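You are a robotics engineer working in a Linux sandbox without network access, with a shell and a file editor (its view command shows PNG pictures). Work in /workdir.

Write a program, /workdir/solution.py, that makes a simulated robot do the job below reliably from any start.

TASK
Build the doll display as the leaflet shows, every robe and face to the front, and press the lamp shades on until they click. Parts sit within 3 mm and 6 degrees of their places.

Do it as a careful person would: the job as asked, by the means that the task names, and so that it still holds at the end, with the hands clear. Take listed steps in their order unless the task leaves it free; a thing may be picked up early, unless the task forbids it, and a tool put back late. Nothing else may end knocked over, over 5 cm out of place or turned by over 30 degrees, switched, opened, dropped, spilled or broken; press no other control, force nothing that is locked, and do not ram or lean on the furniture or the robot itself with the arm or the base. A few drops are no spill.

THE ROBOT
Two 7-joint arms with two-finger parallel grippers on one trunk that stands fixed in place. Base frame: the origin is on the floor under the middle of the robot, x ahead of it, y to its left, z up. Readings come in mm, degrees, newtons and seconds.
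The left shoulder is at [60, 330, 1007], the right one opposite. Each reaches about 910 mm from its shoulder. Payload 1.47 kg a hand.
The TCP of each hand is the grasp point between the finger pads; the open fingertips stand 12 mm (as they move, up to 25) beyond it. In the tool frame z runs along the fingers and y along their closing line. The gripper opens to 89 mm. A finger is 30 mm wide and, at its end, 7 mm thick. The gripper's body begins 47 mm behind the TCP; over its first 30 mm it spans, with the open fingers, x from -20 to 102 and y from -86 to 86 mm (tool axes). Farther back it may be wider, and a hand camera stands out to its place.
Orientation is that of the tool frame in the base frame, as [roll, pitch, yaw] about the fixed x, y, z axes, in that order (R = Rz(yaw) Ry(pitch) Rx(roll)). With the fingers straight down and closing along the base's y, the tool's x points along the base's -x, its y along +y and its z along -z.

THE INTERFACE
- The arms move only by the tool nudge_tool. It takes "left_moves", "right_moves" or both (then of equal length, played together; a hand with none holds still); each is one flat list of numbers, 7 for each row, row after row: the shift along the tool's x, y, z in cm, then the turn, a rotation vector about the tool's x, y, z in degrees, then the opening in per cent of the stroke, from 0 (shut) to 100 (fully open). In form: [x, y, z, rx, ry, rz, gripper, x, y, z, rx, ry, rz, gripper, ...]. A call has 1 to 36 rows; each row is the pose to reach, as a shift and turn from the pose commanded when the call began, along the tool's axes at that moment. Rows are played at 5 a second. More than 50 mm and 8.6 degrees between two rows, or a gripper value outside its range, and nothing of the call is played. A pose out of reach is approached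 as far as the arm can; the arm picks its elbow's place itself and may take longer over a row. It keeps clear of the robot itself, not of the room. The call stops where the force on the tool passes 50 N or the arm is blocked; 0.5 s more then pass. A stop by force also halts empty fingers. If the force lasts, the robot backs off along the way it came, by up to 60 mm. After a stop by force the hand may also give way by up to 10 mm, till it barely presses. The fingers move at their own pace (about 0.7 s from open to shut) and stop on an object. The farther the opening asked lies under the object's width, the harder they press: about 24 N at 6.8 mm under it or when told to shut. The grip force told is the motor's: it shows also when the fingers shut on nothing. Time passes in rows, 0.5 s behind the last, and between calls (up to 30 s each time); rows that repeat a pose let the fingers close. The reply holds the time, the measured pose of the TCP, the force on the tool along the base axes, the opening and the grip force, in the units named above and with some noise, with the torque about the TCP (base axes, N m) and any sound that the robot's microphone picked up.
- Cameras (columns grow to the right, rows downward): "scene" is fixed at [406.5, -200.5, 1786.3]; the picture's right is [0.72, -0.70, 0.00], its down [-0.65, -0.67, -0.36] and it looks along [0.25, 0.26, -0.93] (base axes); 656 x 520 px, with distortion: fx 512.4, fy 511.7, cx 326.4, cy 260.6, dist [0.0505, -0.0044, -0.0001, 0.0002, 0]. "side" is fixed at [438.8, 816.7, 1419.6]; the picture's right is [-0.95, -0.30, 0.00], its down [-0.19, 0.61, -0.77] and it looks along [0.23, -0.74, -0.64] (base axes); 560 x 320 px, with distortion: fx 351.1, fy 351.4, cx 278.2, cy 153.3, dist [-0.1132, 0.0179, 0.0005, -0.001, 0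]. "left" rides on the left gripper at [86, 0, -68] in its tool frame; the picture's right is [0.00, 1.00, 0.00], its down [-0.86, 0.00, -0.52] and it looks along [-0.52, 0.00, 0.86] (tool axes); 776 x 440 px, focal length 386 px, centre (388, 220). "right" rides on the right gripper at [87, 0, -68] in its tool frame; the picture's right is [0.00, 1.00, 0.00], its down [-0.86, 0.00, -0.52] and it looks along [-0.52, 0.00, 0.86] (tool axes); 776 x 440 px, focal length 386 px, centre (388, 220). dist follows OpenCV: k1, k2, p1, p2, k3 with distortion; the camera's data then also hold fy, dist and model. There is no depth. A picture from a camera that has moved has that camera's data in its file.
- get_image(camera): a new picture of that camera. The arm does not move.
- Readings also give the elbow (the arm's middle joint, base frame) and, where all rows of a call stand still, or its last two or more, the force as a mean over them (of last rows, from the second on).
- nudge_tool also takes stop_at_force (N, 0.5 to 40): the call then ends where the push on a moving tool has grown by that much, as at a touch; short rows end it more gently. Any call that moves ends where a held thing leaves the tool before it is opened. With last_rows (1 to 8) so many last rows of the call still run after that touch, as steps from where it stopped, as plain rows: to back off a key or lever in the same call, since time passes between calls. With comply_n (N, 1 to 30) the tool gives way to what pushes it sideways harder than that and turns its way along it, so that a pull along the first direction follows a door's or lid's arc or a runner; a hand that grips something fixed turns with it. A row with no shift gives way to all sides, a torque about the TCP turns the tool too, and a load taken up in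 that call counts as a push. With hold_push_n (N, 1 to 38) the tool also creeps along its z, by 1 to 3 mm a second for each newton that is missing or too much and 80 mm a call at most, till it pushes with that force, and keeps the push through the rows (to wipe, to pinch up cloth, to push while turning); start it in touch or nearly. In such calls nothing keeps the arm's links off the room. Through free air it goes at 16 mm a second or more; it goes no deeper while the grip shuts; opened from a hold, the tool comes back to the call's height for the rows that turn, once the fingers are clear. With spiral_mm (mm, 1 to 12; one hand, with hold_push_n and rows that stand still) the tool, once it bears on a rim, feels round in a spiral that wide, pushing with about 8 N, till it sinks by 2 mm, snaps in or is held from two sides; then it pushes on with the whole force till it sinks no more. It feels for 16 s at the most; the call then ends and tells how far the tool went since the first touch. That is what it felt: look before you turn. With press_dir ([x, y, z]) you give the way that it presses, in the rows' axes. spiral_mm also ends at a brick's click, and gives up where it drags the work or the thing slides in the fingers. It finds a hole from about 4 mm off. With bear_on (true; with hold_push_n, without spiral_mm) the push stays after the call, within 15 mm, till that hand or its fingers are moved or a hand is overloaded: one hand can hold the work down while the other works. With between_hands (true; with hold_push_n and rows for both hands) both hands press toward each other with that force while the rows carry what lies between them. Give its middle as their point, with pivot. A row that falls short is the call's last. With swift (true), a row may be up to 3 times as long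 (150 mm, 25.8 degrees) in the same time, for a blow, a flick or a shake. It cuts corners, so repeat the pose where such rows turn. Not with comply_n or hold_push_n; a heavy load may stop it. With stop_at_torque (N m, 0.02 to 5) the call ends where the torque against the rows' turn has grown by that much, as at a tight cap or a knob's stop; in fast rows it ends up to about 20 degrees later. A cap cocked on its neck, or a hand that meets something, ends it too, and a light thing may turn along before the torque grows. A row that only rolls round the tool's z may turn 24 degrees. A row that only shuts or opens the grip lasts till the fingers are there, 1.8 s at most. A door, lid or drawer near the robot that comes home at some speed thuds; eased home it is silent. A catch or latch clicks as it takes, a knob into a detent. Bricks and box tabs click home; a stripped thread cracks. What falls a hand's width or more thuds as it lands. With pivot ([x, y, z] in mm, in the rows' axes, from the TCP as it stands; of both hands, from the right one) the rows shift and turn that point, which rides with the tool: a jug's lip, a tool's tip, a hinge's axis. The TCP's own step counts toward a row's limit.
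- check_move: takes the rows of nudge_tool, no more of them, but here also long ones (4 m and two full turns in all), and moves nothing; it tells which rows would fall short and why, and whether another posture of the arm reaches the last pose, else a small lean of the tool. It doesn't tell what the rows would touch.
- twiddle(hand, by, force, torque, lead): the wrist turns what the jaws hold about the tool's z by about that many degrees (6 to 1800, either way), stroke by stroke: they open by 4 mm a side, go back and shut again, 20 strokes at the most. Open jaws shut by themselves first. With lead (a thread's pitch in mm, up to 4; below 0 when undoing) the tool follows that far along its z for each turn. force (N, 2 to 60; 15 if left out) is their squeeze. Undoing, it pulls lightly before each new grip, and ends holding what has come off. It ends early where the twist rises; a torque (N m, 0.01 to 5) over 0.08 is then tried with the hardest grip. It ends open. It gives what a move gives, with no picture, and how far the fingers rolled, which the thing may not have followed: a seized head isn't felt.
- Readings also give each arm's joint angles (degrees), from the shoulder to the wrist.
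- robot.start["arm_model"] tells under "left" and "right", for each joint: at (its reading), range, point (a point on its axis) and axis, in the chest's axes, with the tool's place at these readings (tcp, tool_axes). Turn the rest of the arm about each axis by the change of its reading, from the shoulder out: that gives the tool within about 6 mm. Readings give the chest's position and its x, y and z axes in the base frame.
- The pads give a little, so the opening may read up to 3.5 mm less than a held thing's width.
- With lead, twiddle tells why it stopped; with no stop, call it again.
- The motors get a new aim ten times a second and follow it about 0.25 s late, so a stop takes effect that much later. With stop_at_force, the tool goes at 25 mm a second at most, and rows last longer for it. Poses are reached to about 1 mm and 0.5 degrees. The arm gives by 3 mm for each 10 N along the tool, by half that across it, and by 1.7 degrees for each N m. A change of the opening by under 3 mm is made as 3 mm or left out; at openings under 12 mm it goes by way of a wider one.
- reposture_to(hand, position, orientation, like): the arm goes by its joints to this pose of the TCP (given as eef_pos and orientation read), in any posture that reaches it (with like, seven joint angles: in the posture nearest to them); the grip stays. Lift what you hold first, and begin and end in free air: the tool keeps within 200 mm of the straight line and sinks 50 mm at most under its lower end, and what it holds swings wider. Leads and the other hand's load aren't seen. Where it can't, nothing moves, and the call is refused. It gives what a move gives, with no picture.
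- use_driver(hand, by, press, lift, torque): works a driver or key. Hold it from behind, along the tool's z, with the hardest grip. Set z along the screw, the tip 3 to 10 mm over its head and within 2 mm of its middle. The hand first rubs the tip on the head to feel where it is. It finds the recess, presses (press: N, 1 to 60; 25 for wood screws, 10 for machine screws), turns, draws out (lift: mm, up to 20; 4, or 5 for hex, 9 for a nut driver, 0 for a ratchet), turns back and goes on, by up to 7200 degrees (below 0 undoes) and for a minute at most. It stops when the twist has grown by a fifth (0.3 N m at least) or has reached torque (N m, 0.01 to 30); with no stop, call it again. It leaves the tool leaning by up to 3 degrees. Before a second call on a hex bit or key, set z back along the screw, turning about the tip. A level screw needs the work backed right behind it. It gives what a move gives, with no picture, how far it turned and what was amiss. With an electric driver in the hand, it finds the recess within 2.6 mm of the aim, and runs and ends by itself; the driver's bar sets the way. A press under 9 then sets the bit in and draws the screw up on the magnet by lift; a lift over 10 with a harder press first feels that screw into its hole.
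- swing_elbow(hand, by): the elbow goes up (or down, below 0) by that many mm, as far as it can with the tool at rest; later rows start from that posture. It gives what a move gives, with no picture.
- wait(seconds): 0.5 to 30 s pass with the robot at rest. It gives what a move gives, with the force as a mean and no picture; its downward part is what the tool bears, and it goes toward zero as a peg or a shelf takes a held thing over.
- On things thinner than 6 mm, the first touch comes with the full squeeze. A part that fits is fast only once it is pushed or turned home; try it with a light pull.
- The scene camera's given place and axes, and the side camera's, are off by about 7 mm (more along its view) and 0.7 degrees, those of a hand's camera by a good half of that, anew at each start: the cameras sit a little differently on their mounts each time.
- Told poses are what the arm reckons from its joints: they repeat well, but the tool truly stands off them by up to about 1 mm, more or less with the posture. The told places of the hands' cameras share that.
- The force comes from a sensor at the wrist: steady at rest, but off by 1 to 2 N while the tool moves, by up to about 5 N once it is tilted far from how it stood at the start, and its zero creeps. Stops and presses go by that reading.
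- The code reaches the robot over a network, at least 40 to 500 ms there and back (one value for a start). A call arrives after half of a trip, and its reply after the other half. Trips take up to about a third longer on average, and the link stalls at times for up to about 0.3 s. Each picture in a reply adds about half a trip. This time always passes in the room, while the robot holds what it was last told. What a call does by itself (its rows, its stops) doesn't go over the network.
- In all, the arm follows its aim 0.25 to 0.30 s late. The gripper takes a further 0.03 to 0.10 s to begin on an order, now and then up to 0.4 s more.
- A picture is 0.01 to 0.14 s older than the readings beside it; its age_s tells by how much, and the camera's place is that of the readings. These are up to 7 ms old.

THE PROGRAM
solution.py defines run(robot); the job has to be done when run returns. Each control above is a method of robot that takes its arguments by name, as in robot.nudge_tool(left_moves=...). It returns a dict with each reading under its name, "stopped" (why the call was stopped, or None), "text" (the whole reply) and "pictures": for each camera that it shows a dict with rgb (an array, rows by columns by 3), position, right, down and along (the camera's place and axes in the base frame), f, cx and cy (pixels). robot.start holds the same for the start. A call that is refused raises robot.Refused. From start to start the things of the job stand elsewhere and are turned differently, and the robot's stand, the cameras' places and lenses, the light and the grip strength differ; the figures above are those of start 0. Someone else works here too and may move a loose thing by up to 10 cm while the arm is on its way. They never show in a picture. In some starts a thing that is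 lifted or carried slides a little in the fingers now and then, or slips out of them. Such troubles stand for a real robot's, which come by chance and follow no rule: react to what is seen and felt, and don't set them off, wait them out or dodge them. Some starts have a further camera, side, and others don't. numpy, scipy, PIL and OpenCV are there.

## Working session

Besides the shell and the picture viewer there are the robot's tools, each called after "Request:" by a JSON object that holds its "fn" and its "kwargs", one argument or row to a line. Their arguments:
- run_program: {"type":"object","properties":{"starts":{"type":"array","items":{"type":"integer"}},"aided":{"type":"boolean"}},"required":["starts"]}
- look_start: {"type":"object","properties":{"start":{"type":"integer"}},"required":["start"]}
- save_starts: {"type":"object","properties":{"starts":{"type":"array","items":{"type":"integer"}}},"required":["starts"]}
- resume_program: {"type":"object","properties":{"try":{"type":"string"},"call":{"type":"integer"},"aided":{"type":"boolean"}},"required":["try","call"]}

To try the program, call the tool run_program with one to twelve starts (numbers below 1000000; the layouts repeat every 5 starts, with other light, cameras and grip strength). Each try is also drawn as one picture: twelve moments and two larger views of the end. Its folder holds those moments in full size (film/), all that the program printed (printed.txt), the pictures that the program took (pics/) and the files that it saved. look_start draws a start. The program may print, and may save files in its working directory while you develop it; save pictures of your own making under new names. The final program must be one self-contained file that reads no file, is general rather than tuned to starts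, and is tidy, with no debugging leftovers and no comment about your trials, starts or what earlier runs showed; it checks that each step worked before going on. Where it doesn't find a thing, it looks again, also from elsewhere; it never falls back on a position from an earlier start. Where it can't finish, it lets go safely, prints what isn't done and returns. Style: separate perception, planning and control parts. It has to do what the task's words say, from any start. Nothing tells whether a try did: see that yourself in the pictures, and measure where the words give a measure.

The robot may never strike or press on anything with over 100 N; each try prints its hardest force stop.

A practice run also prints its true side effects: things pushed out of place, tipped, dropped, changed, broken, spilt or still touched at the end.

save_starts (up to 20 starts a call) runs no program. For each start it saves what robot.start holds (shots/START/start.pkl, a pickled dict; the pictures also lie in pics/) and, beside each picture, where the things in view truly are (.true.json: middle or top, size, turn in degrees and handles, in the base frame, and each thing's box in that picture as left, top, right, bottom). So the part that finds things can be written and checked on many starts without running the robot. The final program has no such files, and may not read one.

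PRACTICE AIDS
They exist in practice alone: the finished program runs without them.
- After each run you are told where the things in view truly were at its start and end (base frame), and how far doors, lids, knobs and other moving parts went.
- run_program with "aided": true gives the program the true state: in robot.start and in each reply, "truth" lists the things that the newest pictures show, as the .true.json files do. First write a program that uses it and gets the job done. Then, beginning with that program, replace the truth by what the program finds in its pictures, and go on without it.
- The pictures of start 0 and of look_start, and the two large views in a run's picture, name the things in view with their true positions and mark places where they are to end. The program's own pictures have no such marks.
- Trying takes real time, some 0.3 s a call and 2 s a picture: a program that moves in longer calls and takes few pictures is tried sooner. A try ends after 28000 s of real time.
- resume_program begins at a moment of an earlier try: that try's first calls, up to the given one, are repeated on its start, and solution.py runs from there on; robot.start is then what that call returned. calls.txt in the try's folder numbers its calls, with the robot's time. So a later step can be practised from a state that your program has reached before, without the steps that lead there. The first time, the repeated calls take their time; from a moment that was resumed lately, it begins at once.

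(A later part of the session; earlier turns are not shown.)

View /tmp/a.png

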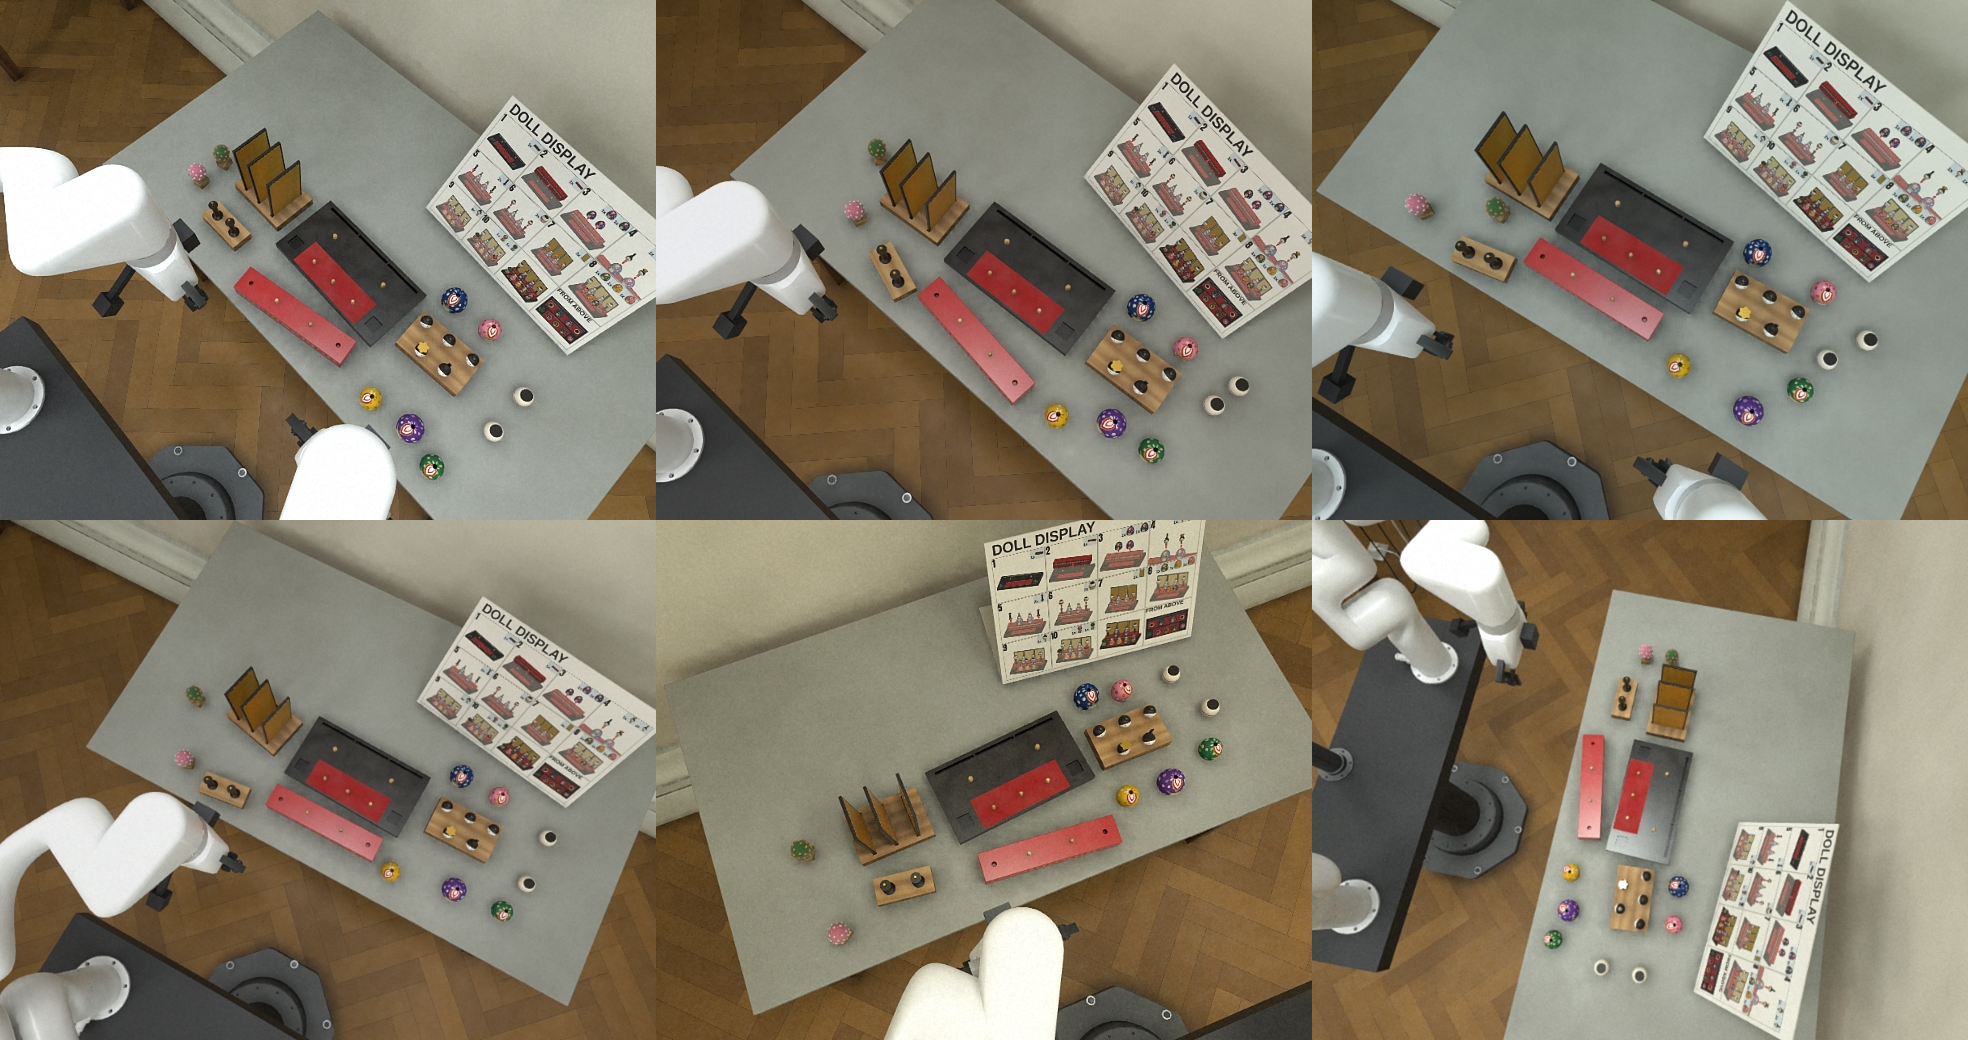

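View /tmp/b.png

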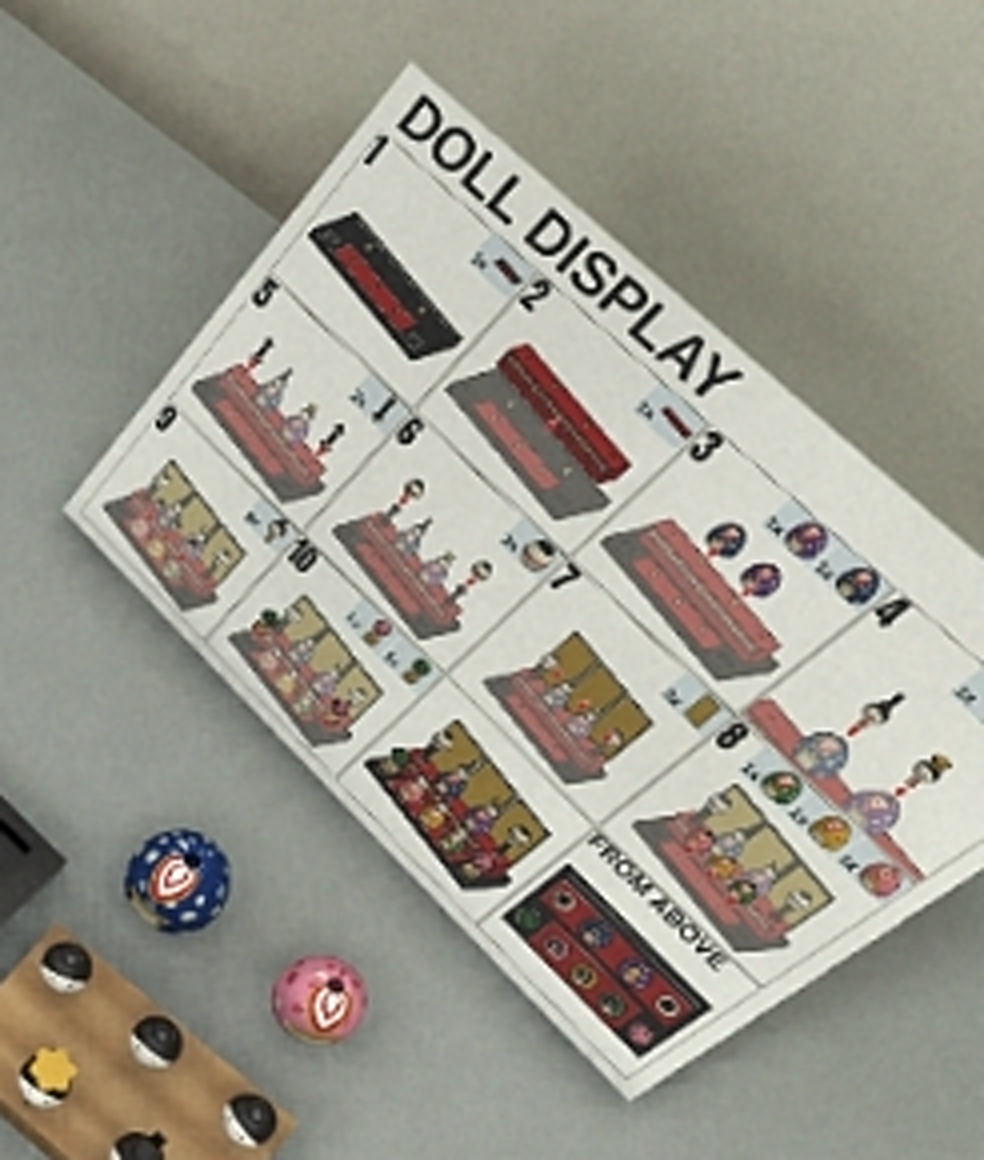

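```bash
cd /workdir; python3 - <<'E'
import json
for i in range(10):
    allt={}
    for c in ['scene','left','right','side']:
        for t in json.load(open(f'shots/{i}/pics/000_{c}.true.json'))['things']:
            allt[(t['name'],tuple(t['centre']))]=t
    print('---',i)
    for k,t in allt.items():
        print(' ',t['name'],t['centre'],t['size'],t['yaw'],t['tilt'],t['foot_top_z'],{a:b for a,b in t.items() if a not in('name','centre','size','yaw','tilt','foot_top_z','box')})
E
python3 -c "
import cv2,numpy as np
ims=[cv2.imread(f'shots/{i}/pics/000_scene.png') for i in range(6,18)]
cv2.imwrite('/tmp/a.png',np.vstack([np.hstack(ims[:3]),np.hstack(ims[3:6])]))
cv2.imwrite('/tmp/b.png',np.vstack([np.hstack(ims[6:9]),np.hstack(ims[9:12])]))
"
```

```text
--- 0
  black dais [715.0, 64.0, 755.0] [300.0, 160.0, 31.0] -92.0 0 [740.0, 771.0] {}
  red step [560.0, 69.0, 765.0] [270.0, 56.0, 51.0] -80.0 0 [740.0, 791.0] {}
  gold screen leaf [724.0, 365.0, 823.0] [86.0, 6.0, 155.0] -2.0 3 [746.0, 901.0] {}
  gold screen leaf [723.0, 320.0, 823.0] [86.0, 6.0, 155.0] -2.0 3 [746.0, 901.0] {}
  gold screen leaf [722.0, 267.0, 823.0] [86.0, 6.0, 155.0] -2.0 3 [746.0, 901.0] {}
  blue doll body [823.0, -136.0, 763.0] [52.0, 49.0, 47.0] -93.0 0 [740.0, 787.0] {}
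  tall-hatted doll head [694.0, -215.0, 779.0] [25.0, 25.0, 63.0] -94.0 0 [748.0, 811.0] {}
  purple doll body [571.0, -243.0, 763.0] [52.0, 49.0, 47.0] -109.0 0 [740.0, 787.0] {}
  crowned doll head [690.0, -159.0, 773.0] [25.0, 25.0, 50.0] -76.0 0 [748.0, 798.0] {}
  pink doll body [827.0, -226.0, 760.0] [44.0, 42.0, 40.0] -59.0 0 [740.0, 780.0] {}
  bare doll head [747.0, -240.0, 771.0] [25.0, 25.0, 46.0] -103.0 0 [748.0, 794.0] {}
  yellow doll body [557.0, -154.0, 760.0] [44.0, 42.0, 40.0] -117.0 0 [740.0, 780.0] {}
  bare doll head [741.0, -128.0, 771.0] [25.0, 25.0, 46.0] -67.0 0 [748.0, 794.0] {}
  green doll body [551.0, -315.0, 760.0] [44.0, 42.0, 40.0] -94.0 0 [740.0, 780.0] {}
  bare doll head [744.0, -184.0, 771.0] [25.0, 25.0, 46.0] -85.0 0 [748.0, 794.0] {}
  black lamp stem [594.0, 355.0, 785.0] [24.0, 24.0, 73.0] -90.0 0 [749.0, 822.0] {}
--- 1
  black dais [729.0, 48.0, 755.0] [300.0, 160.0, 31.0] -88.0 0 [740.0, 771.0] {}
  red step [563.0, 41.0, 765.0] [270.0, 56.0, 51.0] -97.0 0 [740.0, 791.0] {}
  gold screen leaf [702.0, 354.0, 823.0] [86.0, 6.0, 155.0] 4.0 3 [746.0, 901.0] {}
  gold screen leaf [705.0, 309.0, 823.0] [86.0, 6.0, 155.0] 4.0 3 [746.0, 901.0] {}
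  gold screen leaf [709.0, 256.0, 823.0] [86.0, 6.0, 155.0] 4.0 3 [746.0, 901.0] {}
  blue doll body [822.0, -155.0, 763.0] [52.0, 49.0, 47.0] -72.0 0 [740.0, 787.0] {}
  tall-hatted doll head [694.0, -243.0, 779.0] [25.0, 25.0, 63.0] -94.0 0 [748.0, 811.0] {}
  purple doll body [614.0, -245.0, 763.0] [52.0, 49.0, 47.0] -119.0 0 [740.0, 787.0] {}
  crowned doll head [691.0, -187.0, 773.0] [25.0, 25.0, 50.0] -76.0 0 [748.0, 798.0] {}
  pink doll body [814.0, -265.0, 760.0] [44.0, 42.0, 40.0] -77.0 0 [740.0, 780.0] {}
  bare doll head [748.0, -268.0, 771.0] [25.0, 25.0, 46.0] -103.0 0 [748.0, 794.0] {}
  yellow doll body [558.0, -162.0, 760.0] [44.0, 42.0, 40.0] -117.0 0 [740.0, 780.0] {}
  bare doll head [741.0, -156.0, 771.0] [25.0, 25.0, 46.0] -67.0 0 [748.0, 794.0] {}
  green doll body [624.0, -327.0, 760.0] [44.0, 42.0, 40.0] -97.0 0 [740.0, 780.0] {}
  bare doll head [745.0, -212.0, 771.0] [25.0, 25.0, 46.0] -85.0 0 [748.0, 794.0] {}
  black lamp stem [568.0, 281.0, 785.0] [24.0, 24.0, 73.0] -109.0 0 [749.0, 822.0] {}
--- 2
  black dais [735.0, 65.0, 755.0] [300.0, 160.0, 31.0] -91.0 0 [740.0, 771.0] {}
  red step [598.0, 92.0, 765.0] [270.0, 56.0, 51.0] -91.0 0 [740.0, 791.0] {}
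  gold screen leaf [724.0, 360.0, 823.0] [86.0, 6.0, 155.0] -1.0 3 [746.0, 901.0] {}
  gold screen leaf [723.0, 315.0, 823.0] [86.0, 6.0, 155.0] -1.0 3 [746.0, 901.0] {}
  gold screen leaf [723.0, 262.0, 823.0] [86.0, 6.0, 155.0] -1.0 3 [746.0, 901.0] {}
  blue doll body [816.0, -135.0, 763.0] [52.0, 49.0, 47.0] -77.0 0 [740.0, 787.0] {}
  tall-hatted doll head [697.0, -220.0, 779.0] [25.0, 25.0, 63.0] -95.0 0 [748.0, 811.0] {}
  purple doll body [555.0, -256.0, 763.0] [52.0, 49.0, 47.0] -88.0 0 [740.0, 787.0] {}
  crowned doll head [695.0, -164.0, 773.0] [25.0, 25.0, 50.0] -77.0 0 [748.0, 798.0] {}
  pink doll body [812.0, -273.0, 760.0] [44.0, 42.0, 40.0] -70.0 0 [740.0, 780.0] {}
  bare doll head [750.0, -247.0, 771.0] [25.0, 25.0, 46.0] -104.0 0 [748.0, 794.0] {}
  yellow doll body [560.0, -112.0, 760.0] [44.0, 42.0, 40.0] -123.0 0 [740.0, 780.0] {}
  bare doll head [747.0, -135.0, 771.0] [25.0, 25.0, 46.0] -68.0 0 [748.0, 794.0] {}
  green doll body [634.0, -318.0, 760.0] [44.0, 42.0, 40.0] -95.0 0 [740.0, 780.0] {}
  bare doll head [748.0, -191.0, 771.0] [25.0, 25.0, 46.0] -86.0 0 [748.0, 794.0] {}
  black lamp stem [538.0, 328.0, 785.0] [24.0, 24.0, 73.0] -81.0 0 [749.0, 822.0] {}
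--- 3
  black dais [726.0, 59.0, 755.0] [300.0, 160.0, 31.0] -92.0 0 [740.0, 771.0] {}
  red step [590.0, 74.0, 765.0] [270.0, 56.0, 51.0] -90.0 0 [740.0, 791.0] {}
  gold screen leaf [755.0, 364.0, 823.0] [86.0, 6.0, 155.0] -13.0 3 [746.0, 901.0] {}
  gold screen leaf [745.0, 320.0, 823.0] [86.0, 6.0, 155.0] -13.0 3 [746.0, 901.0] {}
  gold screen leaf [734.0, 269.0, 823.0] [86.0, 6.0, 155.0] -13.0 3 [746.0, 901.0] {}
  blue doll body [837.0, -155.0, 763.0] [52.0, 49.0, 47.0] -102.0 0 [740.0, 787.0] {}
  tall-hatted doll head [699.0, -238.0, 779.0] [25.0, 25.0, 63.0] -97.0 0 [748.0, 811.0] {}
  purple doll body [595.0, -248.0, 763.0] [52.0, 49.0, 47.0] -92.0 0 [740.0, 787.0] {}
  crowned doll head [699.0, -182.0, 773.0] [25.0, 25.0, 50.0] -79.0 0 [748.0, 798.0] {}
  pink doll body [833.0, -251.0, 760.0] [44.0, 42.0, 40.0] -71.0 0 [740.0, 780.0] {}
  bare doll head [751.0, -266.0, 771.0] [25.0, 25.0, 46.0] -106.0 0 [748.0, 794.0] {}
  yellow doll body [564.0, -107.0, 760.0] [44.0, 42.0, 40.0] -111.0 0 [740.0, 780.0] {}
  bare doll head [751.0, -154.0, 771.0] [25.0, 25.0, 46.0] -70.0 0 [748.0, 794.0] {}
  green doll body [602.0, -359.0, 760.0] [44.0, 42.0, 40.0] -91.0 0 [740.0, 780.0] {}
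  bare doll head [751.0, -210.0, 771.0] [25.0, 25.0, 46.0] -88.0 0 [748.0, 794.0] {}
  black lamp stem [548.0, 341.0, 785.0] [24.0, 24.0, 73.0] -83.0 0 [749.0, 822.0] {}
--- 4
  black dais [732.0, 63.0, 755.0] [300.0, 160.0, 31.0] -85.0 0 [740.0, 771.0] {}
  red step [565.0, 51.0, 765.0] [270.0, 56.0, 51.0] -95.0 0 [740.0, 791.0] {}
  gold screen leaf [723.0, 369.0, 823.0] [86.0, 6.0, 155.0] 1.0 3 [746.0, 901.0] {}
  gold screen leaf [724.0, 324.0, 823.0] [86.0, 6.0, 155.0] 1.0 3 [746.0, 901.0] {}
  gold screen leaf [726.0, 271.0, 823.0] [86.0, 6.0, 155.0] 1.0 3 [746.0, 901.0] {}
  blue doll body [831.0, -151.0, 763.0] [52.0, 49.0, 47.0] -84.0 0 [740.0, 787.0] {}
  tall-hatted doll head [694.0, -220.0, 779.0] [25.0, 25.0, 63.0] -97.0 0 [748.0, 811.0] {}
  purple doll body [601.0, -229.0, 763.0] [52.0, 49.0, 47.0] -98.0 0 [740.0, 787.0] {}
  crowned doll head [694.0, -164.0, 773.0] [25.0, 25.0, 50.0] -79.0 0 [748.0, 798.0] {}
  pink doll body [817.0, -225.0, 760.0] [44.0, 42.0, 40.0] -68.0 0 [740.0, 780.0] {}
  bare doll head [747.0, -248.0, 771.0] [25.0, 25.0, 46.0] -106.0 0 [748.0, 794.0] {}
  yellow doll body [606.0, -137.0, 760.0] [44.0, 42.0, 40.0] -102.0 0 [740.0, 780.0] {}
  bare doll head [746.0, -136.0, 771.0] [25.0, 25.0, 46.0] -70.0 0 [748.0, 794.0] {}
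  green doll body [634.0, -334.0, 760.0] [44.0, 42.0, 40.0] -74.0 0 [740.0, 780.0] {}
  bare doll head [746.0, -192.0, 771.0] [25.0, 25.0, 46.0] -88.0 0 [748.0, 794.0] {}
  black lamp stem [608.0, 360.0, 785.0] [24.0, 24.0, 73.0] -98.0 0 [749.0, 822.0] {}
--- 5
  black dais [715.0, 64.0, 755.0] [300.0, 160.0, 31.0] -92.0 0 [740.0, 771.0] {}
  red step [560.0, 69.0, 765.0] [270.0, 56.0, 51.0] -80.0 0 [740.0, 791.0] {}
  gold screen leaf [724.0, 365.0, 823.0] [86.0, 6.0, 155.0] -2.0 3 [746.0, 901.0] {}
  gold screen leaf [723.0, 320.0, 823.0] [86.0, 6.0, 155.0] -2.0 3 [746.0, 901.0] {}
  gold screen leaf [722.0, 267.0, 823.0] [86.0, 6.0, 155.0] -2.0 3 [746.0, 901.0] {}
  blue doll body [823.0, -136.0, 763.0] [52.0, 49.0, 47.0] -93.0 0 [740.0, 787.0] {}
  tall-hatted doll head [694.0, -215.0, 779.0] [25.0, 25.0, 63.0] -94.0 0 [748.0, 811.0] {}
  purple doll body [571.0, -243.0, 763.0] [52.0, 49.0, 47.0] -109.0 0 [740.0, 787.0] {}
  crowned doll head [690.0, -159.0, 773.0] [25.0, 25.0, 50.0] -76.0 0 [748.0, 798.0] {}
  pink doll body [827.0, -226.0, 760.0] [44.0, 42.0, 40.0] -59.0 0 [740.0, 780.0] {}
  bare doll head [747.0, -240.0, 771.0] [25.0, 25.0, 46.0] -103.0 0 [748.0, 794.0] {}
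  yellow doll body [557.0, -154.0, 760.0] [44.0, 42.0, 40.0] -117.0 0 [740.0, 780.0] {}
  bare doll head [741.0, -128.0, 771.0] [25.0, 25.0, 46.0] -67.0 0 [748.0, 794.0] {}
  green doll body [551.0, -315.0, 760.0] [44.0, 42.0, 40.0] -94.0 0 [740.0, 780.0] {}
  bare doll head [744.0, -184.0, 771.0] [25.0, 25.0, 46.0] -85.0 0 [748.0, 794.0] {}
  black lamp stem [594.0, 355.0, 785.0] [24.0, 24.0, 73.0] -90.0 0 [749.0, 822.0] {}
--- 6
  black dais [729.0, 48.0, 755.0] [300.0, 160.0, 31.0] -88.0 0 [740.0, 771.0] {}
  red step [563.0, 41.0, 765.0] [270.0, 56.0, 51.0] -97.0 0 [740.0, 791.0] {}
  gold screen leaf [702.0, 354.0, 823.0] [86.0, 6.0, 155.0] 4.0 3 [746.0, 901.0] {}
  gold screen leaf [705.0, 309.0, 823.0] [86.0, 6.0, 155.0] 4.0 3 [746.0, 901.0] {}
  gold screen leaf [709.0, 256.0, 823.0] [86.0, 6.0, 155.0] 4.0 3 [746.0, 901.0] {}
  blue doll body [822.0, -155.0, 763.0] [52.0, 49.0, 47.0] -72.0 0 [740.0, 787.0] {}
  tall-hatted doll head [694.0, -243.0, 779.0] [25.0, 25.0, 63.0] -94.0 0 [748.0, 811.0] {}
  purple doll body [614.0, -245.0, 763.0] [52.0, 49.0, 47.0] -119.0 0 [740.0, 787.0] {}
  crowned doll head [691.0, -187.0, 773.0] [25.0, 25.0, 50.0] -76.0 0 [748.0, 798.0] {}
  pink doll body [814.0, -265.0, 760.0] [44.0, 42.0, 40.0] -77.0 0 [740.0, 780.0] {}
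  bare doll head [748.0, -268.0, 771.0] [25.0, 25.0, 46.0] -103.0 0 [748.0, 794.0] {}
  yellow doll body [558.0, -162.0, 760.0] [44.0, 42.0, 40.0] -117.0 0 [740.0, 780.0] {}
  bare doll head [741.0, -156.0, 771.0] [25.0, 25.0, 46.0] -67.0 0 [748.0, 794.0] {}
  green doll body [624.0, -327.0, 760.0] [44.0, 42.0, 40.0] -97.0 0 [740.0, 780.0] {}
  bare doll head [745.0, -212.0, 771.0] [25.0, 25.0, 46.0] -85.0 0 [748.0, 794.0] {}
  black lamp stem [568.0, 281.0, 785.0] [24.0, 24.0, 73.0] -109.0 0 [749.0, 822.0] {}
--- 7
  black dais [735.0, 65.0, 755.0] [300.0, 160.0, 31.0] -91.0 0 [740.0, 771.0] {}
  red step [598.0, 92.0, 765.0] [270.0, 56.0, 51.0] -91.0 0 [740.0, 791.0] {}
  gold screen leaf [724.0, 360.0, 823.0] [86.0, 6.0, 155.0] -1.0 3 [746.0, 901.0] {}
  gold screen leaf [723.0, 315.0, 823.0] [86.0, 6.0, 155.0] -1.0 3 [746.0, 901.0] {}
  gold screen leaf [723.0, 262.0, 823.0] [86.0, 6.0, 155.0] -1.0 3 [746.0, 901.0] {}
  blue doll body [816.0, -135.0, 763.0] [52.0, 49.0, 47.0] -77.0 0 [740.0, 787.0] {}
  tall-hatted doll head [697.0, -220.0, 779.0] [25.0, 25.0, 63.0] -95.0 0 [748.0, 811.0] {}
  purple doll body [555.0, -256.0, 763.0] [52.0, 49.0, 47.0] -88.0 0 [740.0, 787.0] {}
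  crowned doll head [695.0, -164.0, 773.0] [25.0, 25.0, 50.0] -77.0 0 [748.0, 798.0] {}
  pink doll body [812.0, -273.0, 760.0] [44.0, 42.0, 40.0] -70.0 0 [740.0, 780.0] {}
  bare doll head [750.0, -247.0, 771.0] [25.0, 25.0, 46.0] -104.0 0 [748.0, 794.0] {}
  yellow doll body [560.0, -112.0, 760.0] [44.0, 42.0, 40.0] -123.0 0 [740.0, 780.0] {}
  bare doll head [747.0, -135.0, 771.0] [25.0, 25.0, 46.0] -68.0 0 [748.0, 794.0] {}
  green doll body [634.0, -318.0, 760.0] [44.0, 42.0, 40.0] -95.0 0 [740.0, 780.0] {}
  bare doll head [748.0, -191.0, 771.0] [25.0, 25.0, 46.0] -86.0 0 [748.0, 794.0] {}
  black lamp stem [538.0, 328.0, 785.0] [24.0, 24.0, 73.0] -81.0 0 [749.0, 822.0] {}
--- 8
  black dais [726.0, 59.0, 755.0] [300.0, 160.0, 31.0] -92.0 0 [740.0, 771.0] {}
  red step [590.0, 74.0, 765.0] [270.0, 56.0, 51.0] -90.0 0 [740.0, 791.0] {}
  gold screen leaf [755.0, 364.0, 823.0] [86.0, 6.0, 155.0] -13.0 3 [746.0, 901.0] {}
  gold screen leaf [745.0, 320.0, 823.0] [86.0, 6.0, 155.0] -13.0 3 [746.0, 901.0] {}
  gold screen leaf [734.0, 269.0, 823.0] [86.0, 6.0, 155.0] -13.0 3 [746.0, 901.0] {}
  blue doll body [837.0, -155.0, 763.0] [52.0, 49.0, 47.0] -102.0 0 [740.0, 787.0] {}
  tall-hatted doll head [699.0, -238.0, 779.0] [25.0, 25.0, 63.0] -97.0 0 [748.0, 811.0] {}
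  purple doll body [595.0, -248.0, 763.0] [52.0, 49.0, 47.0] -92.0 0 [740.0, 787.0] {}
  crowned doll head [699.0, -182.0, 773.0] [25.0, 25.0, 50.0] -79.0 0 [748.0, 798.0] {}
  pink doll body [833.0, -251.0, 760.0] [44.0, 42.0, 40.0] -71.0 0 [740.0, 780.0] {}
  bare doll head [751.0, -266.0, 771.0] [25.0, 25.0, 46.0] -106.0 0 [748.0, 794.0] {}
  yellow doll body [564.0, -107.0, 760.0] [44.0, 42.0, 40.0] -111.0 0 [740.0, 780.0] {}
  bare doll head [751.0, -154.0, 771.0] [25.0, 25.0, 46.0] -70.0 0 [748.0, 794.0] {}
  green doll body [602.0, -359.0, 760.0] [44.0, 42.0, 40.0] -91.0 0 [740.0, 780.0] {}
  bare doll head [751.0, -210.0, 771.0] [25.0, 25.0, 46.0] -88.0 0 [748.0, 794.0] {}
  black lamp stem [548.0, 341.0, 785.0] [24.0, 24.0, 73.0] -83.0 0 [749.0, 822.0] {}
--- 9
  black dais [732.0, 63.0, 755.0] [300.0, 160.0, 31.0] -85.0 0 [740.0, 771.0] {}
  red step [565.0, 52.0, 765.0] [270.0, 56.0, 51.0] -95.0 0 [740.0, 791.0] {}
  gold screen leaf [723.0, 369.0, 823.0] [86.0, 6.0, 155.0] 1.0 3 [746.0, 901.0] {}
  gold screen leaf [724.0, 324.0, 823.0] [86.0, 6.0, 155.0] 1.0 3 [746.0, 901.0] {}
  gold screen leaf [726.0, 271.0, 823.0] [86.0, 6.0, 155.0] 1.0 3 [746.0, 901.0] {}
  blue doll body [831.0, -150.0, 763.0] [52.0, 49.0, 47.0] -84.0 0 [740.0, 787.0] {}
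  tall-hatted doll head [694.0, -220.0, 779.0] [25.0, 25.0, 63.0] -96.0 0 [748.0, 811.0] {}
  purple doll body [601.0, -228.0, 763.0] [52.0, 49.0, 47.0] -98.0 0 [740.0, 787.0] {}
  crowned doll head [694.0, -164.0, 773.0] [25.0, 25.0, 50.0] -78.0 0 [748.0, 798.0] {}
  pink doll body [817.0, -225.0, 760.0] [44.0, 42.0, 40.0] -68.0 0 [740.0, 780.0] {}
  bare doll head [747.0, -248.0, 771.0] [25.0, 25.0, 46.0] -105.0 0 [748.0, 794.0] {}
  yellow doll body [606.0, -137.0, 760.0] [44.0, 42.0, 40.0] -102.0 0 [740.0, 780.0] {}
  bare doll head [746.0, -136.0, 771.0] [25.0, 25.0, 46.0] -69.0 0 [748.0, 794.0] {}
  green doll body [634.0, -334.0, 760.0] [44.0, 42.0, 40.0] -74.0 0 [740.0, 780.0] {}
  bare doll head [746.0, -192.0, 771.0] [25.0, 25.0, 46.0] -87.0 0 [748.0, 794.0] {}
  black lamp stem [608.0, 360.0, 785.0] [24.0, 24.0, 73.0] -98.0 0 [749.0, 822.0] {}
```

View /tmp/b.png

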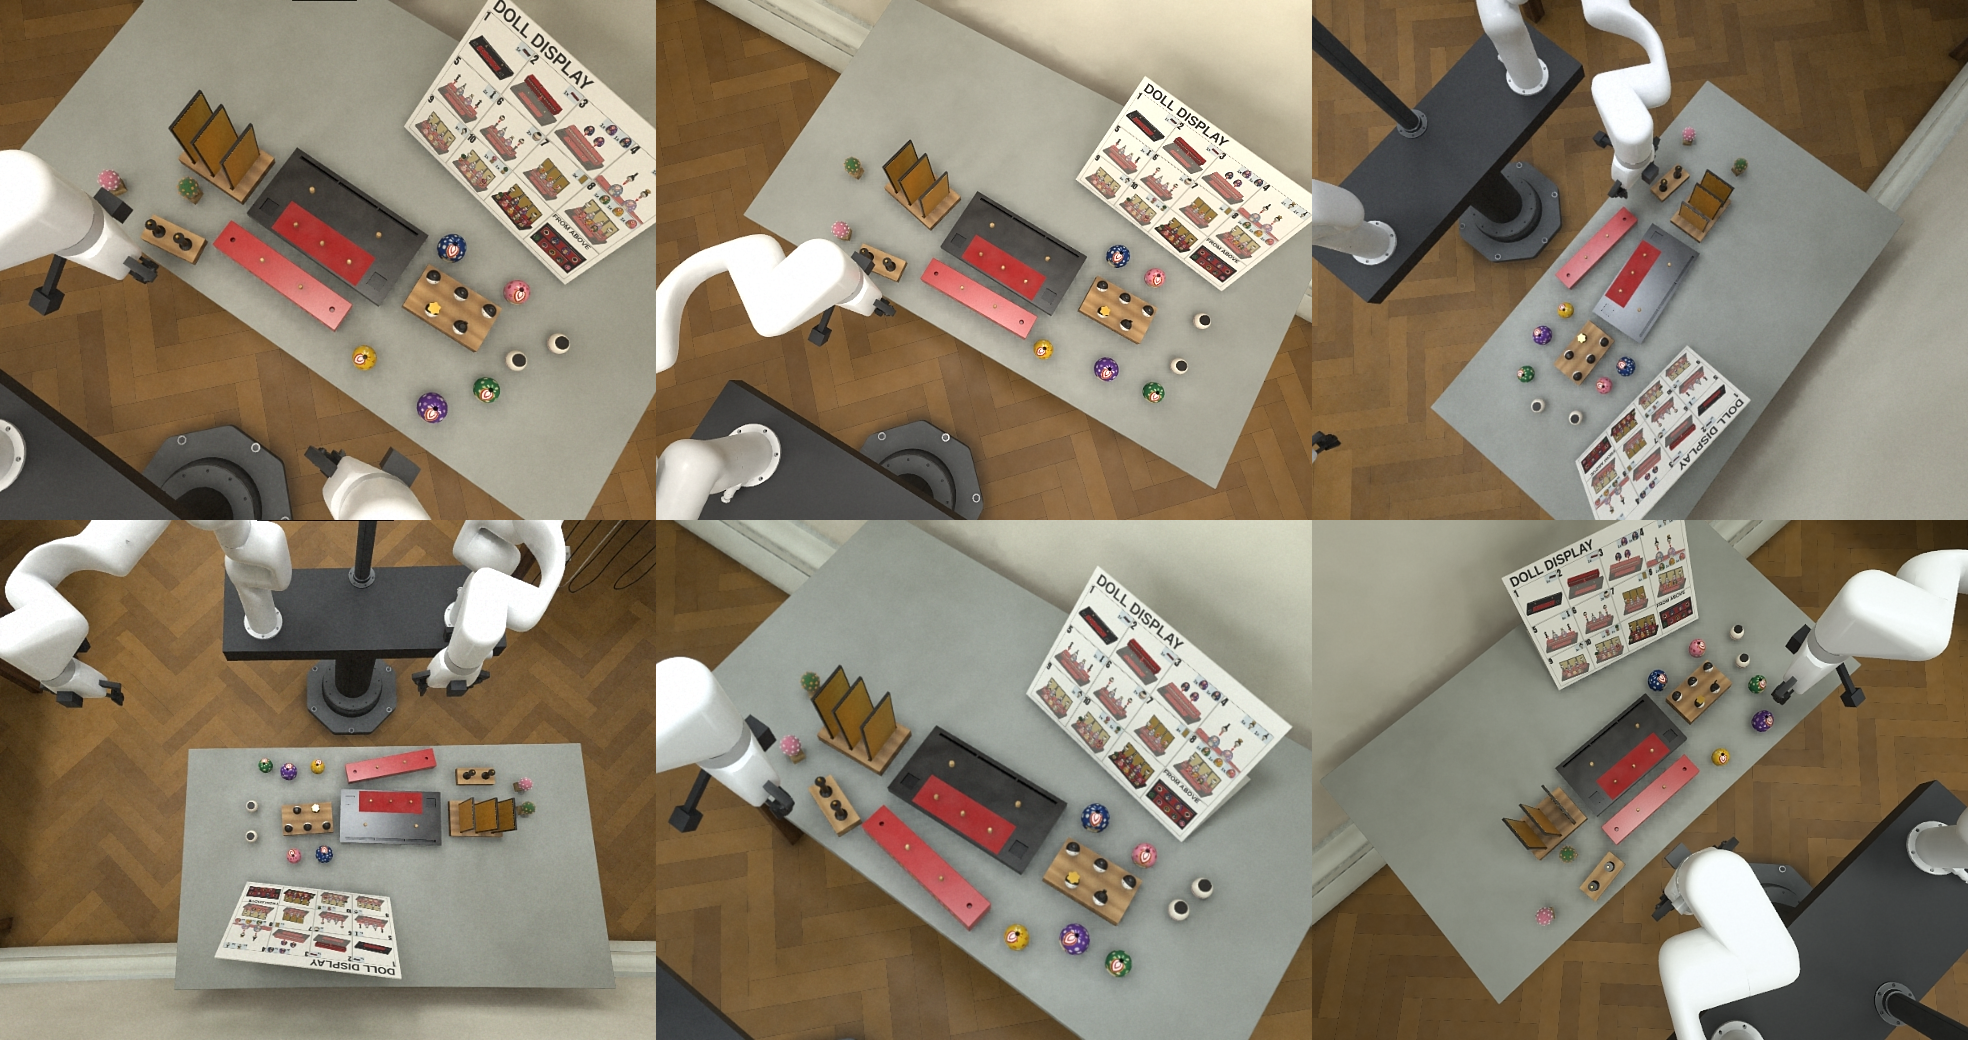

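```bash
mkdir -p /workdir/dev; cd /workdir; cat > dev/base.py <<'E'
import numpy as np, cv2, pickle, os, time
from scipy.spatial.transform import Rotation as Rot

def rpy(o): return Rot.from_euler('xyz', o, degrees=True).as_matrix()
def down(yaw=0., pitch=0.):
    """fingers down; yaw 0: camera on the robot's side. pitch>0 swings the fingers away from the camera"""
    return Rot.from_euler('z', yaw, degrees=True).as_matrix() @ Rot.from_euler('y', -pitch, degrees=True).as_matrix() @ np.diag([-1., 1, -1])

class Arm:
    def __init__(s, robot, name):
        s.r, s.n = robot, name
        s.take(robot.start); s.grip = 100
    def take(s, rep):
        s.rep = rep
        s.p = np.array(rep[s.n + '_eef_pos']); s.R = rpy(rep[s.n + '_orientation'])
        s.f = np.array(rep[s.n + '_contact_force']); s.w = rep[s.n + '_width']
    def rows(s, p, R, grip, step=40., turn=8.):
        d = s.R.T @ (np.array(p, float) - s.p)
        rv = Rot.from_matrix(s.R.T @ R).as_rotvec(degrees=True)
        n = int(max(1, np.ceil(np.linalg.norm(d) / step), np.ceil(np.linalg.norm(rv) / turn)))
        return [list(d * k / n / 10) + list(rv * k / n) + [grip] for k in range(1, n + 1)]
    def go(s, p, R=None, grip=None, step=40., hold=0, **kw):
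        R = s.R if R is None else R
        if grip is not None: s.grip = grip
        while True:
            rows = s.rows(p, R, s.grip, step)
            rows += [rows[-1]] * hold
            rep = s.r.nudge_tool(**{s.n + '_moves': [float(v) for r in rows[:36] for v in r]}, **kw)
            s.take(rep)
            if len(rows) <= 36 or rep['stopped']: break
        if rep['stopped']: print('STOP', rep['stopped'])
        return rep
    def look(s, tag=None):
        rep = s.r.get_image(camera=s.n)
        s.take(rep)
        pic = rep['pictures'][s.n]
        if tag:
            pickle.dump(dict(pic=pic, p=s.p, R=s.R, w=s.w, truth=rep.get('truth')), open(f'{tag}.pkl', 'wb'))
        return pic
    def cam_at(s, target, dist, yaw, pitch):
        R = down(yaw, pitch)
        c = np.array(target) - R @ np.array([-0.518, 0, 0.8554]) * dist
        return c - R @ np.array([86.5, 0, -68]), R
E
cat > dev/e1.py <<'E'
def run(robot):
    print(os.getcwd(), os.listdir('.'))
    R_ = Arm(robot, 'right'); L_ = Arm(robot, 'left')
    t=time.time()
    rep = R_.go([500,-250,1050], down())
    print(rep['text']); print(list(rep.keys()), list(rep.get('pictures',{}).keys()), time.time()-t)
    rep = robot.get_image(camera='right')
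    print(rep['text']); print(list(rep.keys()), list(rep['pictures'].keys()), time.time()-t)
    print(rep.get('truth'))
    for i,(p,pitch) in enumerate([([700,-250,1020],25),([780,-250,980],30),([820,-160,960],25),([820,-330,960],25),([830,-160,900],30),([800,-330,900],30)]):
        R_.go(p, down(-5,pitch))
        print(i, R_.p, R_.rep['right_orientation'], R_.rep['right_joint angles'])
        R_.look(f'leaf{i}')
E
cat dev/base.py dev/e1.py > solution.py
python3 - <<'E'
import pickle,numpy as np,cv2
d=pickle.load(open('/workdir/shots/0/start.pkl','rb'))
def ray(c,u,v):
    K=np.array([[c['f'],0,c['cx']],[0,c.get('fy',c['f']),c['cy']],[0,0,1]])
    x,y=cv2.undistortPoints(np.array([[[u,v]]],float),K,np.array(c.get('dist',np.zeros(5))))[0,0]
    return c['right']*x+c['down']*y+c['along']
c=d['pictures']['scene']
for uv in [(426,208),(567,354)]:
    r=ray(c,*uv); print(c['position']+r*(740-c['position'][2])/r[2])
s=d['pictures']['side']
def tri(a,ua,b,ub):
    ra,rb=ray(a,*ua),ray(b,*ub)
    t=np.linalg.lstsq(np.c_[ra,-rb],b['position']-a['position'],rcond=None)[0]
    return a['position']+ra*t[0], b['position']+rb*t[1]
print(tri(c,(513,96),s,(140,52)))
for uv in [(318,11),(105,162)]:
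    r=ray(c,*uv); print(c['position']+r*(740-c['position'][2])/r[2])
E
```

```text
[943.88128494  26.96574338 740.        ]
[ 898.8546508  -392.17859928  740.        ]
(array([1101.78410707,   14.97096484,  996.55679817]), array([1114.48000998,   19.35650346, 1008.93071382]))
[1174.56638812  622.23030655  740.        ]
[492.31321851 632.49562847 740.        ]
```

```bash
cd /workdir; cat > dev/e1.py <<'E'
def run(robot):
    print(os.getcwd(), os.listdir('.'))
    R_ = Arm(robot, 'right'); L_ = Arm(robot, 'left')
    t=time.time()
    rep = R_.go([500,-250,1050], down())
    print(rep['text']); print(list(rep.keys()), list(rep.get('pictures',{}).keys()), time.time()-t)
    rep = robot.get_image(camera='right')
    print(list(rep.keys()), list(rep['pictures'].keys()), time.time()-t)
    print(rep.get('truth'))
    L_.go([400,400,1100])
    for i,(tg,dist) in enumerate([([1000,-190,866],300),([1030,-90,900],190),([1010,-300,900],190),([960,-300,810],190),([975,-90,810],190)]):
        p,R=R_.cam_at(tg,dist,-6,25)
        R_.go(p, R)
        print(i, p, R_.p, R_.rep['right_orientation'], R_.rep['right_joint angles'])
        R_.look(f'leaf{i}')
E
cat dev/base.py dev/e1.py > solution.py
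```

```text
(no output)
```

Request:
{"fn": "run_program", "kwargs": {
  "starts": [0],
  "aided": true
}}

```text
start 0: the program crashed; ended at 8 s after 5 calls; force stops 0; side effects: none; picture: runs/002_start0/film.png
truly, at the start (base frame, mm): black dais middle [715.0, 64.0, 755.0], turned -92.0 degrees; red step middle [560.0, 69.0, 765.0], turned -80.0 degrees; gold screen leaf middle [724.0, 365.0, 823.0], turned -2.0 degrees; gold screen leaf middle [723.0, 320.0, 823.0], turned -2.0 degrees; gold screen leaf middle [722.0, 267.0, 823.0], turned -2.0 degrees; blue doll body middle [823.0, -136.0, 763.0], turned -93.0 degrees; tall-hatted doll head middle [694.0, -215.0, 779.0], turned -94.0 degrees; purple doll body middle [571.0, -243.0, 763.0], turned -109.0 degrees; crowned doll head middle [690.0, -159.0, 773.0], turned -76.0 degrees; pink doll body middle [827.0, -226.0, 760.0], turned -59.0 degrees; bare doll head middle [747.0, -240.0, 771.0], turned -103.0 degrees; yellow doll body middle [557.0, -154.0, 760.0], turned -117.0 degrees; bare doll head middle [741.0, -128.0, 771.0], turned -67.0 degrees; green doll body middle [551.0, -315.0, 760.0], turned -94.0 degrees; bare doll head middle [744.0, -184.0, 771.0], turned -85.0 degrees; black lamp stem middle [594.0, 355.0, 785.0], turned -90.0 degrees
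truly, at the end (base frame, mm): black dais middle [715.0, 64.0, 755.0], turned -92.0 degrees; red step middle [560.0, 69.0, 765.0], turned -80.0 degrees; gold screen leaf middle [724.0, 365.0, 823.0], turned -2.0 degrees; gold screen leaf middle [723.0, 320.0, 823.0], turned -2.0 degrees; gold screen leaf middle [722.0, 267.0, 823.0], turned -2.0 degrees; blue doll body middle [823.0, -136.0, 763.0], turned -93.0 degrees; tall-hatted doll head middle [694.0, -215.0, 779.0], turned -94.0 degrees; purple doll body middle [571.0, -243.0, 763.0], turned -109.0 degrees; crowned doll head middle [690.0, -159.0, 773.0], turned -76.0 degrees; pink doll body middle [827.0, -226.0, 760.0], turned -59.0 degrees; bare doll head middle [747.0, -240.0, 771.0], turned -103.0 degrees; yellow doll body middle [557.0, -154.0, 760.0], turned -117.0 degrees; bare doll head middle [741.0, -128.0, 771.0], turned -67.0 degrees; green doll body middle [551.0, -315.0, 760.0], turned -94.0 degrees; bare doll head middle [744.0, -184.0, 771.0], turned -85.0 degrees; black lamp stem middle [594.0, 355.0, 785.0], turned -90.0 degrees
.0]}, {'name': 'gold screen leaf', 'centre': [722.0, 267.0, 823.0], 'size': [86.0, 6.0, 155.0], 'yaw': -2.0, 'tilt': 3, 'foot_top_z': [746.0, 901.0]}, {'name': 'blue doll body', 'centre': [823.0, -136.0, 763.0], 'size': [52.0, 49.0, 47.0], 'yaw': -93.0, 'tilt': 0, 'foot_top_z': [740.0, 787.0]}, {'name': 'tall-hatted doll head', 'centre': [694.0, -215.0, 779.0], 'size': [25.0, 25.0, 63.0], 'yaw': -94.0, 'tilt': 0, 'foot_top_z': [748.0, 811.0]}, {'name': 'purple doll body', 'centre': [571.0, -243.0, 763.0], 'size': [52.0, 49.0, 47.0], 'yaw': -109.0, 'tilt': 0, 'foot_top_z': [740.0, 787.0]}, {'name': 'crowned doll head', 'centre': [690.0, -159.0, 773.0], 'size': [25.0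, 25.0, 50.0], 'yaw': -76.0, 'tilt': 0, 'foot_top_z': [748.0, 798.0]}, {'name': 'pink doll body', 'centre': [827.0, -226.0, 760.0], 'size': [44.0, 42.0, 40.0], 'yaw': -59.0, 'tilt': 0, 'foot_top_z': [740.0, 780.0]}, {'name': 'bare doll head', 'centre': [747.0, -240.0, 771.0], 'size': [25.0, 25.0, 46.0], 'yaw': -103.0, 'tilt': 0, 'foot_top_z': [748.0, 794.0]}, {'name': 'yellow doll body', 'centre': [557.0, -154.0, 760.0], 'size': [44.0, 42.0, 40.0], 'yaw': -117.0, 'tilt': 0, 'foot_top_z': [740.0, 780.0]}, {'name': 'bare doll head', 'centre': [741.0, -128.0, 771.0], 'size': [25.0, 25.0, 46.0], 'yaw': -67.0, 'tilt': 0, 'foot_top_z': [748.0, 794.0]}, {'name': 'green doll body', 'centre': [551.0, -315.0, 760.0], 'size': [44.0, 42.0, 40.0], 'yaw': -94.0, 'tilt': 0, 'foot_top_z': [740.0, 780.0]}, {'name': 'bare doll head', 'centre': [744.0, -184.0, 771.0], 'size': [25.0, 25.0, 46.0], 'yaw': -85.0, 'tilt': 0, 'foot_top_z': [748.0, 794.0]}, {'name': 'black lamp stem', 'centre': [594.0, 355.0, 785.0], 'size': [24.0, 24.0, 73.0], 'yaw': -90.0, 'tilt': 0, 'foot_top_z': [749.0, 822.0]}]
0 [ 858.61989807 -175.1403525  1007.82937656] [ 813.8 -187.5 1013.4] [-180.0, 22.1, 174.6] [174.2, -65.0, -107.6, 34.9, -73.6, 82.4, -147.1]
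Traceback (most recent call last):
  File "solution.py", line 58, in run
    R_.look(f'leaf{i}')
    ~~~~~~~^^^^^^^^^^^^
  File "solution.py", line 35, in look
    s.take(rep)
    ~~~~~~^^^^^
  File "solution.py", line 15, in take
    s.p = np.array(rep[s.n + '_eef_pos']); s.R = rpy(rep[s.n + '_orientation'])
                   ~~~^^^^^^^^^^^^^^^^^^
KeyError: 'right_eef_pos'
```

```bash
cd /workdir; ls -R runs/002_start0; cut -c1-400 runs/002_start0/printed.txt | head -40; cat runs/002_start0/calls.txt | cut -c1-300
```

```text
runs/002_start0:
calls.txt
film
film.png
pics
printed.txt
solution.py

runs/002_start0/film:
00_0s.png
01_0s.png
02_0s.png
03_7s.png
04_7s.png
05_7s.png
06_7s.png
07_7s.png
08_7s.png
09_8s.png
10_8s.png
11_8s.png

runs/002_start0/pics:
000_left.json
000_left.png
000_right.json
000_right.png
000_scene.json
000_scene.png
000_side.json
000_side.png
002_right.json
002_right.png
006_right.json
006_right.png
/workdir/runs/002_start0 ['.link', 'solution.py', 'printed.txt', 'pics']
time: 1.3
left_eef_pos: [430.2, 169.7, 1016.8]
left_orientation: [180.0, 0.0, 180.0]
left_contact_force: [0.2, 0.1, 0.1]
left_wrist_torque: [-0.01, 0.02, 0.0]
left_width: 88.8
left_finger_force: 0.1
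left_joint angles: [39.2, -14.8, -14.2, 123.6, -3.8, 70.8, -153.3]
left_elbow: [48.0, 355.8, 1303.0]
right_eef_pos: [499.9, -250.1, 1050.2]
right_orientation: [-180.0, -0.1, -179.9]
right_contact_force: [-0.2, 0.7, 0.4]
right_wrist_torque: [-0.1, -0.03, 0.01]
right_width: 88.8
right_finger_force: 0.0
right_joint angles: [86.7, -18.9, -66.6, 109.5, -17.6, 78.9, -155.2]
right_elbow: [103.9, -407.9, 1290.7]
right joints allow a turn about the tool's z of: [340.0, -50.0]
chest position: [0.3, -0.2, 1007.1]
chest axes: [[1.0, 0.0, 0.0], [0.0, 1.0, 0.0], [0.0, 0.0, 1.0]]
['stopped', 'text', 'time', 'left_eef_pos', 'left_orientation', 'left_contact_force', 'left_wrist_torque', 'left_width', 'left_finger_force', 'left_joint angles', 'left_elbow', 'right_eef_pos', 'right_orientation', 'right_contact_force', 'right_wrist_torque', 'right_width', 'right_finger_force', 'right_joint angles', 'right_elbow', "right joints allow a turn about the tool's z of", 'chest position
['stopped', 'text', 'taken', 'truth', 'pictures'] ['right'] 1.1856365203857422
[{'name': 'black dais', 'centre': [715.0, 64.0, 755.0], 'size': [300.0, 160.0, 31.0], 'yaw': -92.0, 'tilt': 0, 'foot_top_z': [740.0, 771.0]}, {'name': 'red step', 'centre': [560.0, 69.0, 765.0], 'size': [270.0, 56.0, 51.0], 'yaw': -80.0, 'tilt': 0, 'foot_top_z': [740.0, 791.0]}, {'name': 'gold screen leaf', 'centre': [724.0, 365.0, 823.0], 'size': [86.0, 6.0, 155.0], 'yaw': -2.0, 'tilt': 3, 'foot_
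0 [ 858.61989807 -175.1403525  1007.82937656] [ 813.8 -187.5 1013.4] [-180.0, 22.1, 174.6] [174.2, -65.0, -107.6, 34.9, -73.6, 82.4, -147.1]
Traceback (most recent call last):
  File "solution.py", line 58, in run
    R_.look(f'leaf{i}')
    ~~~~~~~^^^^^^^^^^^^
  File "solution.py", line 35, in look
    s.take(rep)
    ~~~~~~^^^^^
  File "solution.py", line 15, in take
    s.p = np.array(rep[s.n + '_eef_pos']); s.R = rpy(rep[s.n + '_orientation'])
                   ~~~^^^^^^^^^^^^^^^^^^
KeyError: 'right_eef_pos'
1 1.3 s nudge_tool
2 1.5 s get_image
3 3.8 s nudge_tool
4 7.2 s nudge_tool
5 7.4 s get_image
```

View /workdir/runs/002_start0/pics/006_right.png

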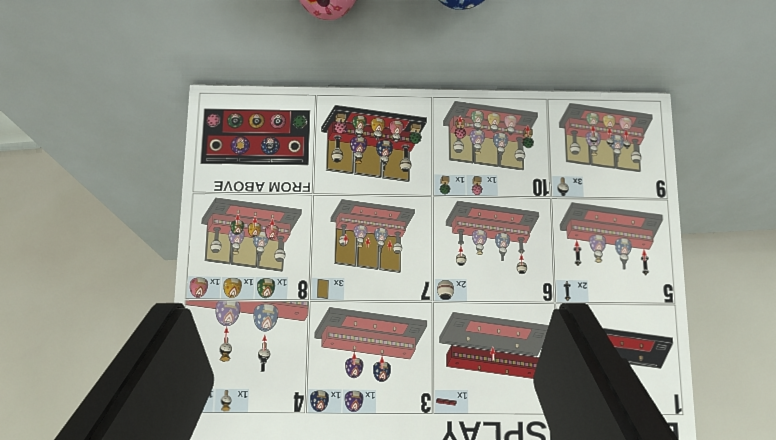

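```bash
cat /workdir/runs/002_start0/pics/006_right.json; ls -la /workdir/runs/002_start0/film/ | head -5
```

```text
{"position": [709.6, -176.8, 1043.4], "right": [0.0944, 0.9955, 0.0016], "down": [0.5952, -0.0577, 0.8015], "along": [0.798, -0.0747, -0.598], "f": 386.1, "cx": 388.0, "cy": 220.0, "age_s": 0.032}total 2720
drwxr-xr-x 2 agent agent   4096 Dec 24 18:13 .
drwxr-xr-x 4 agent agent   4096 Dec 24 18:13 ..
-rw-r--r-- 1 agent agent 238580 Jan  1  1970 00_0s.png
-rw-r--r-- 1 agent agent 238580 Jan  1  1970 01_0s.png
```

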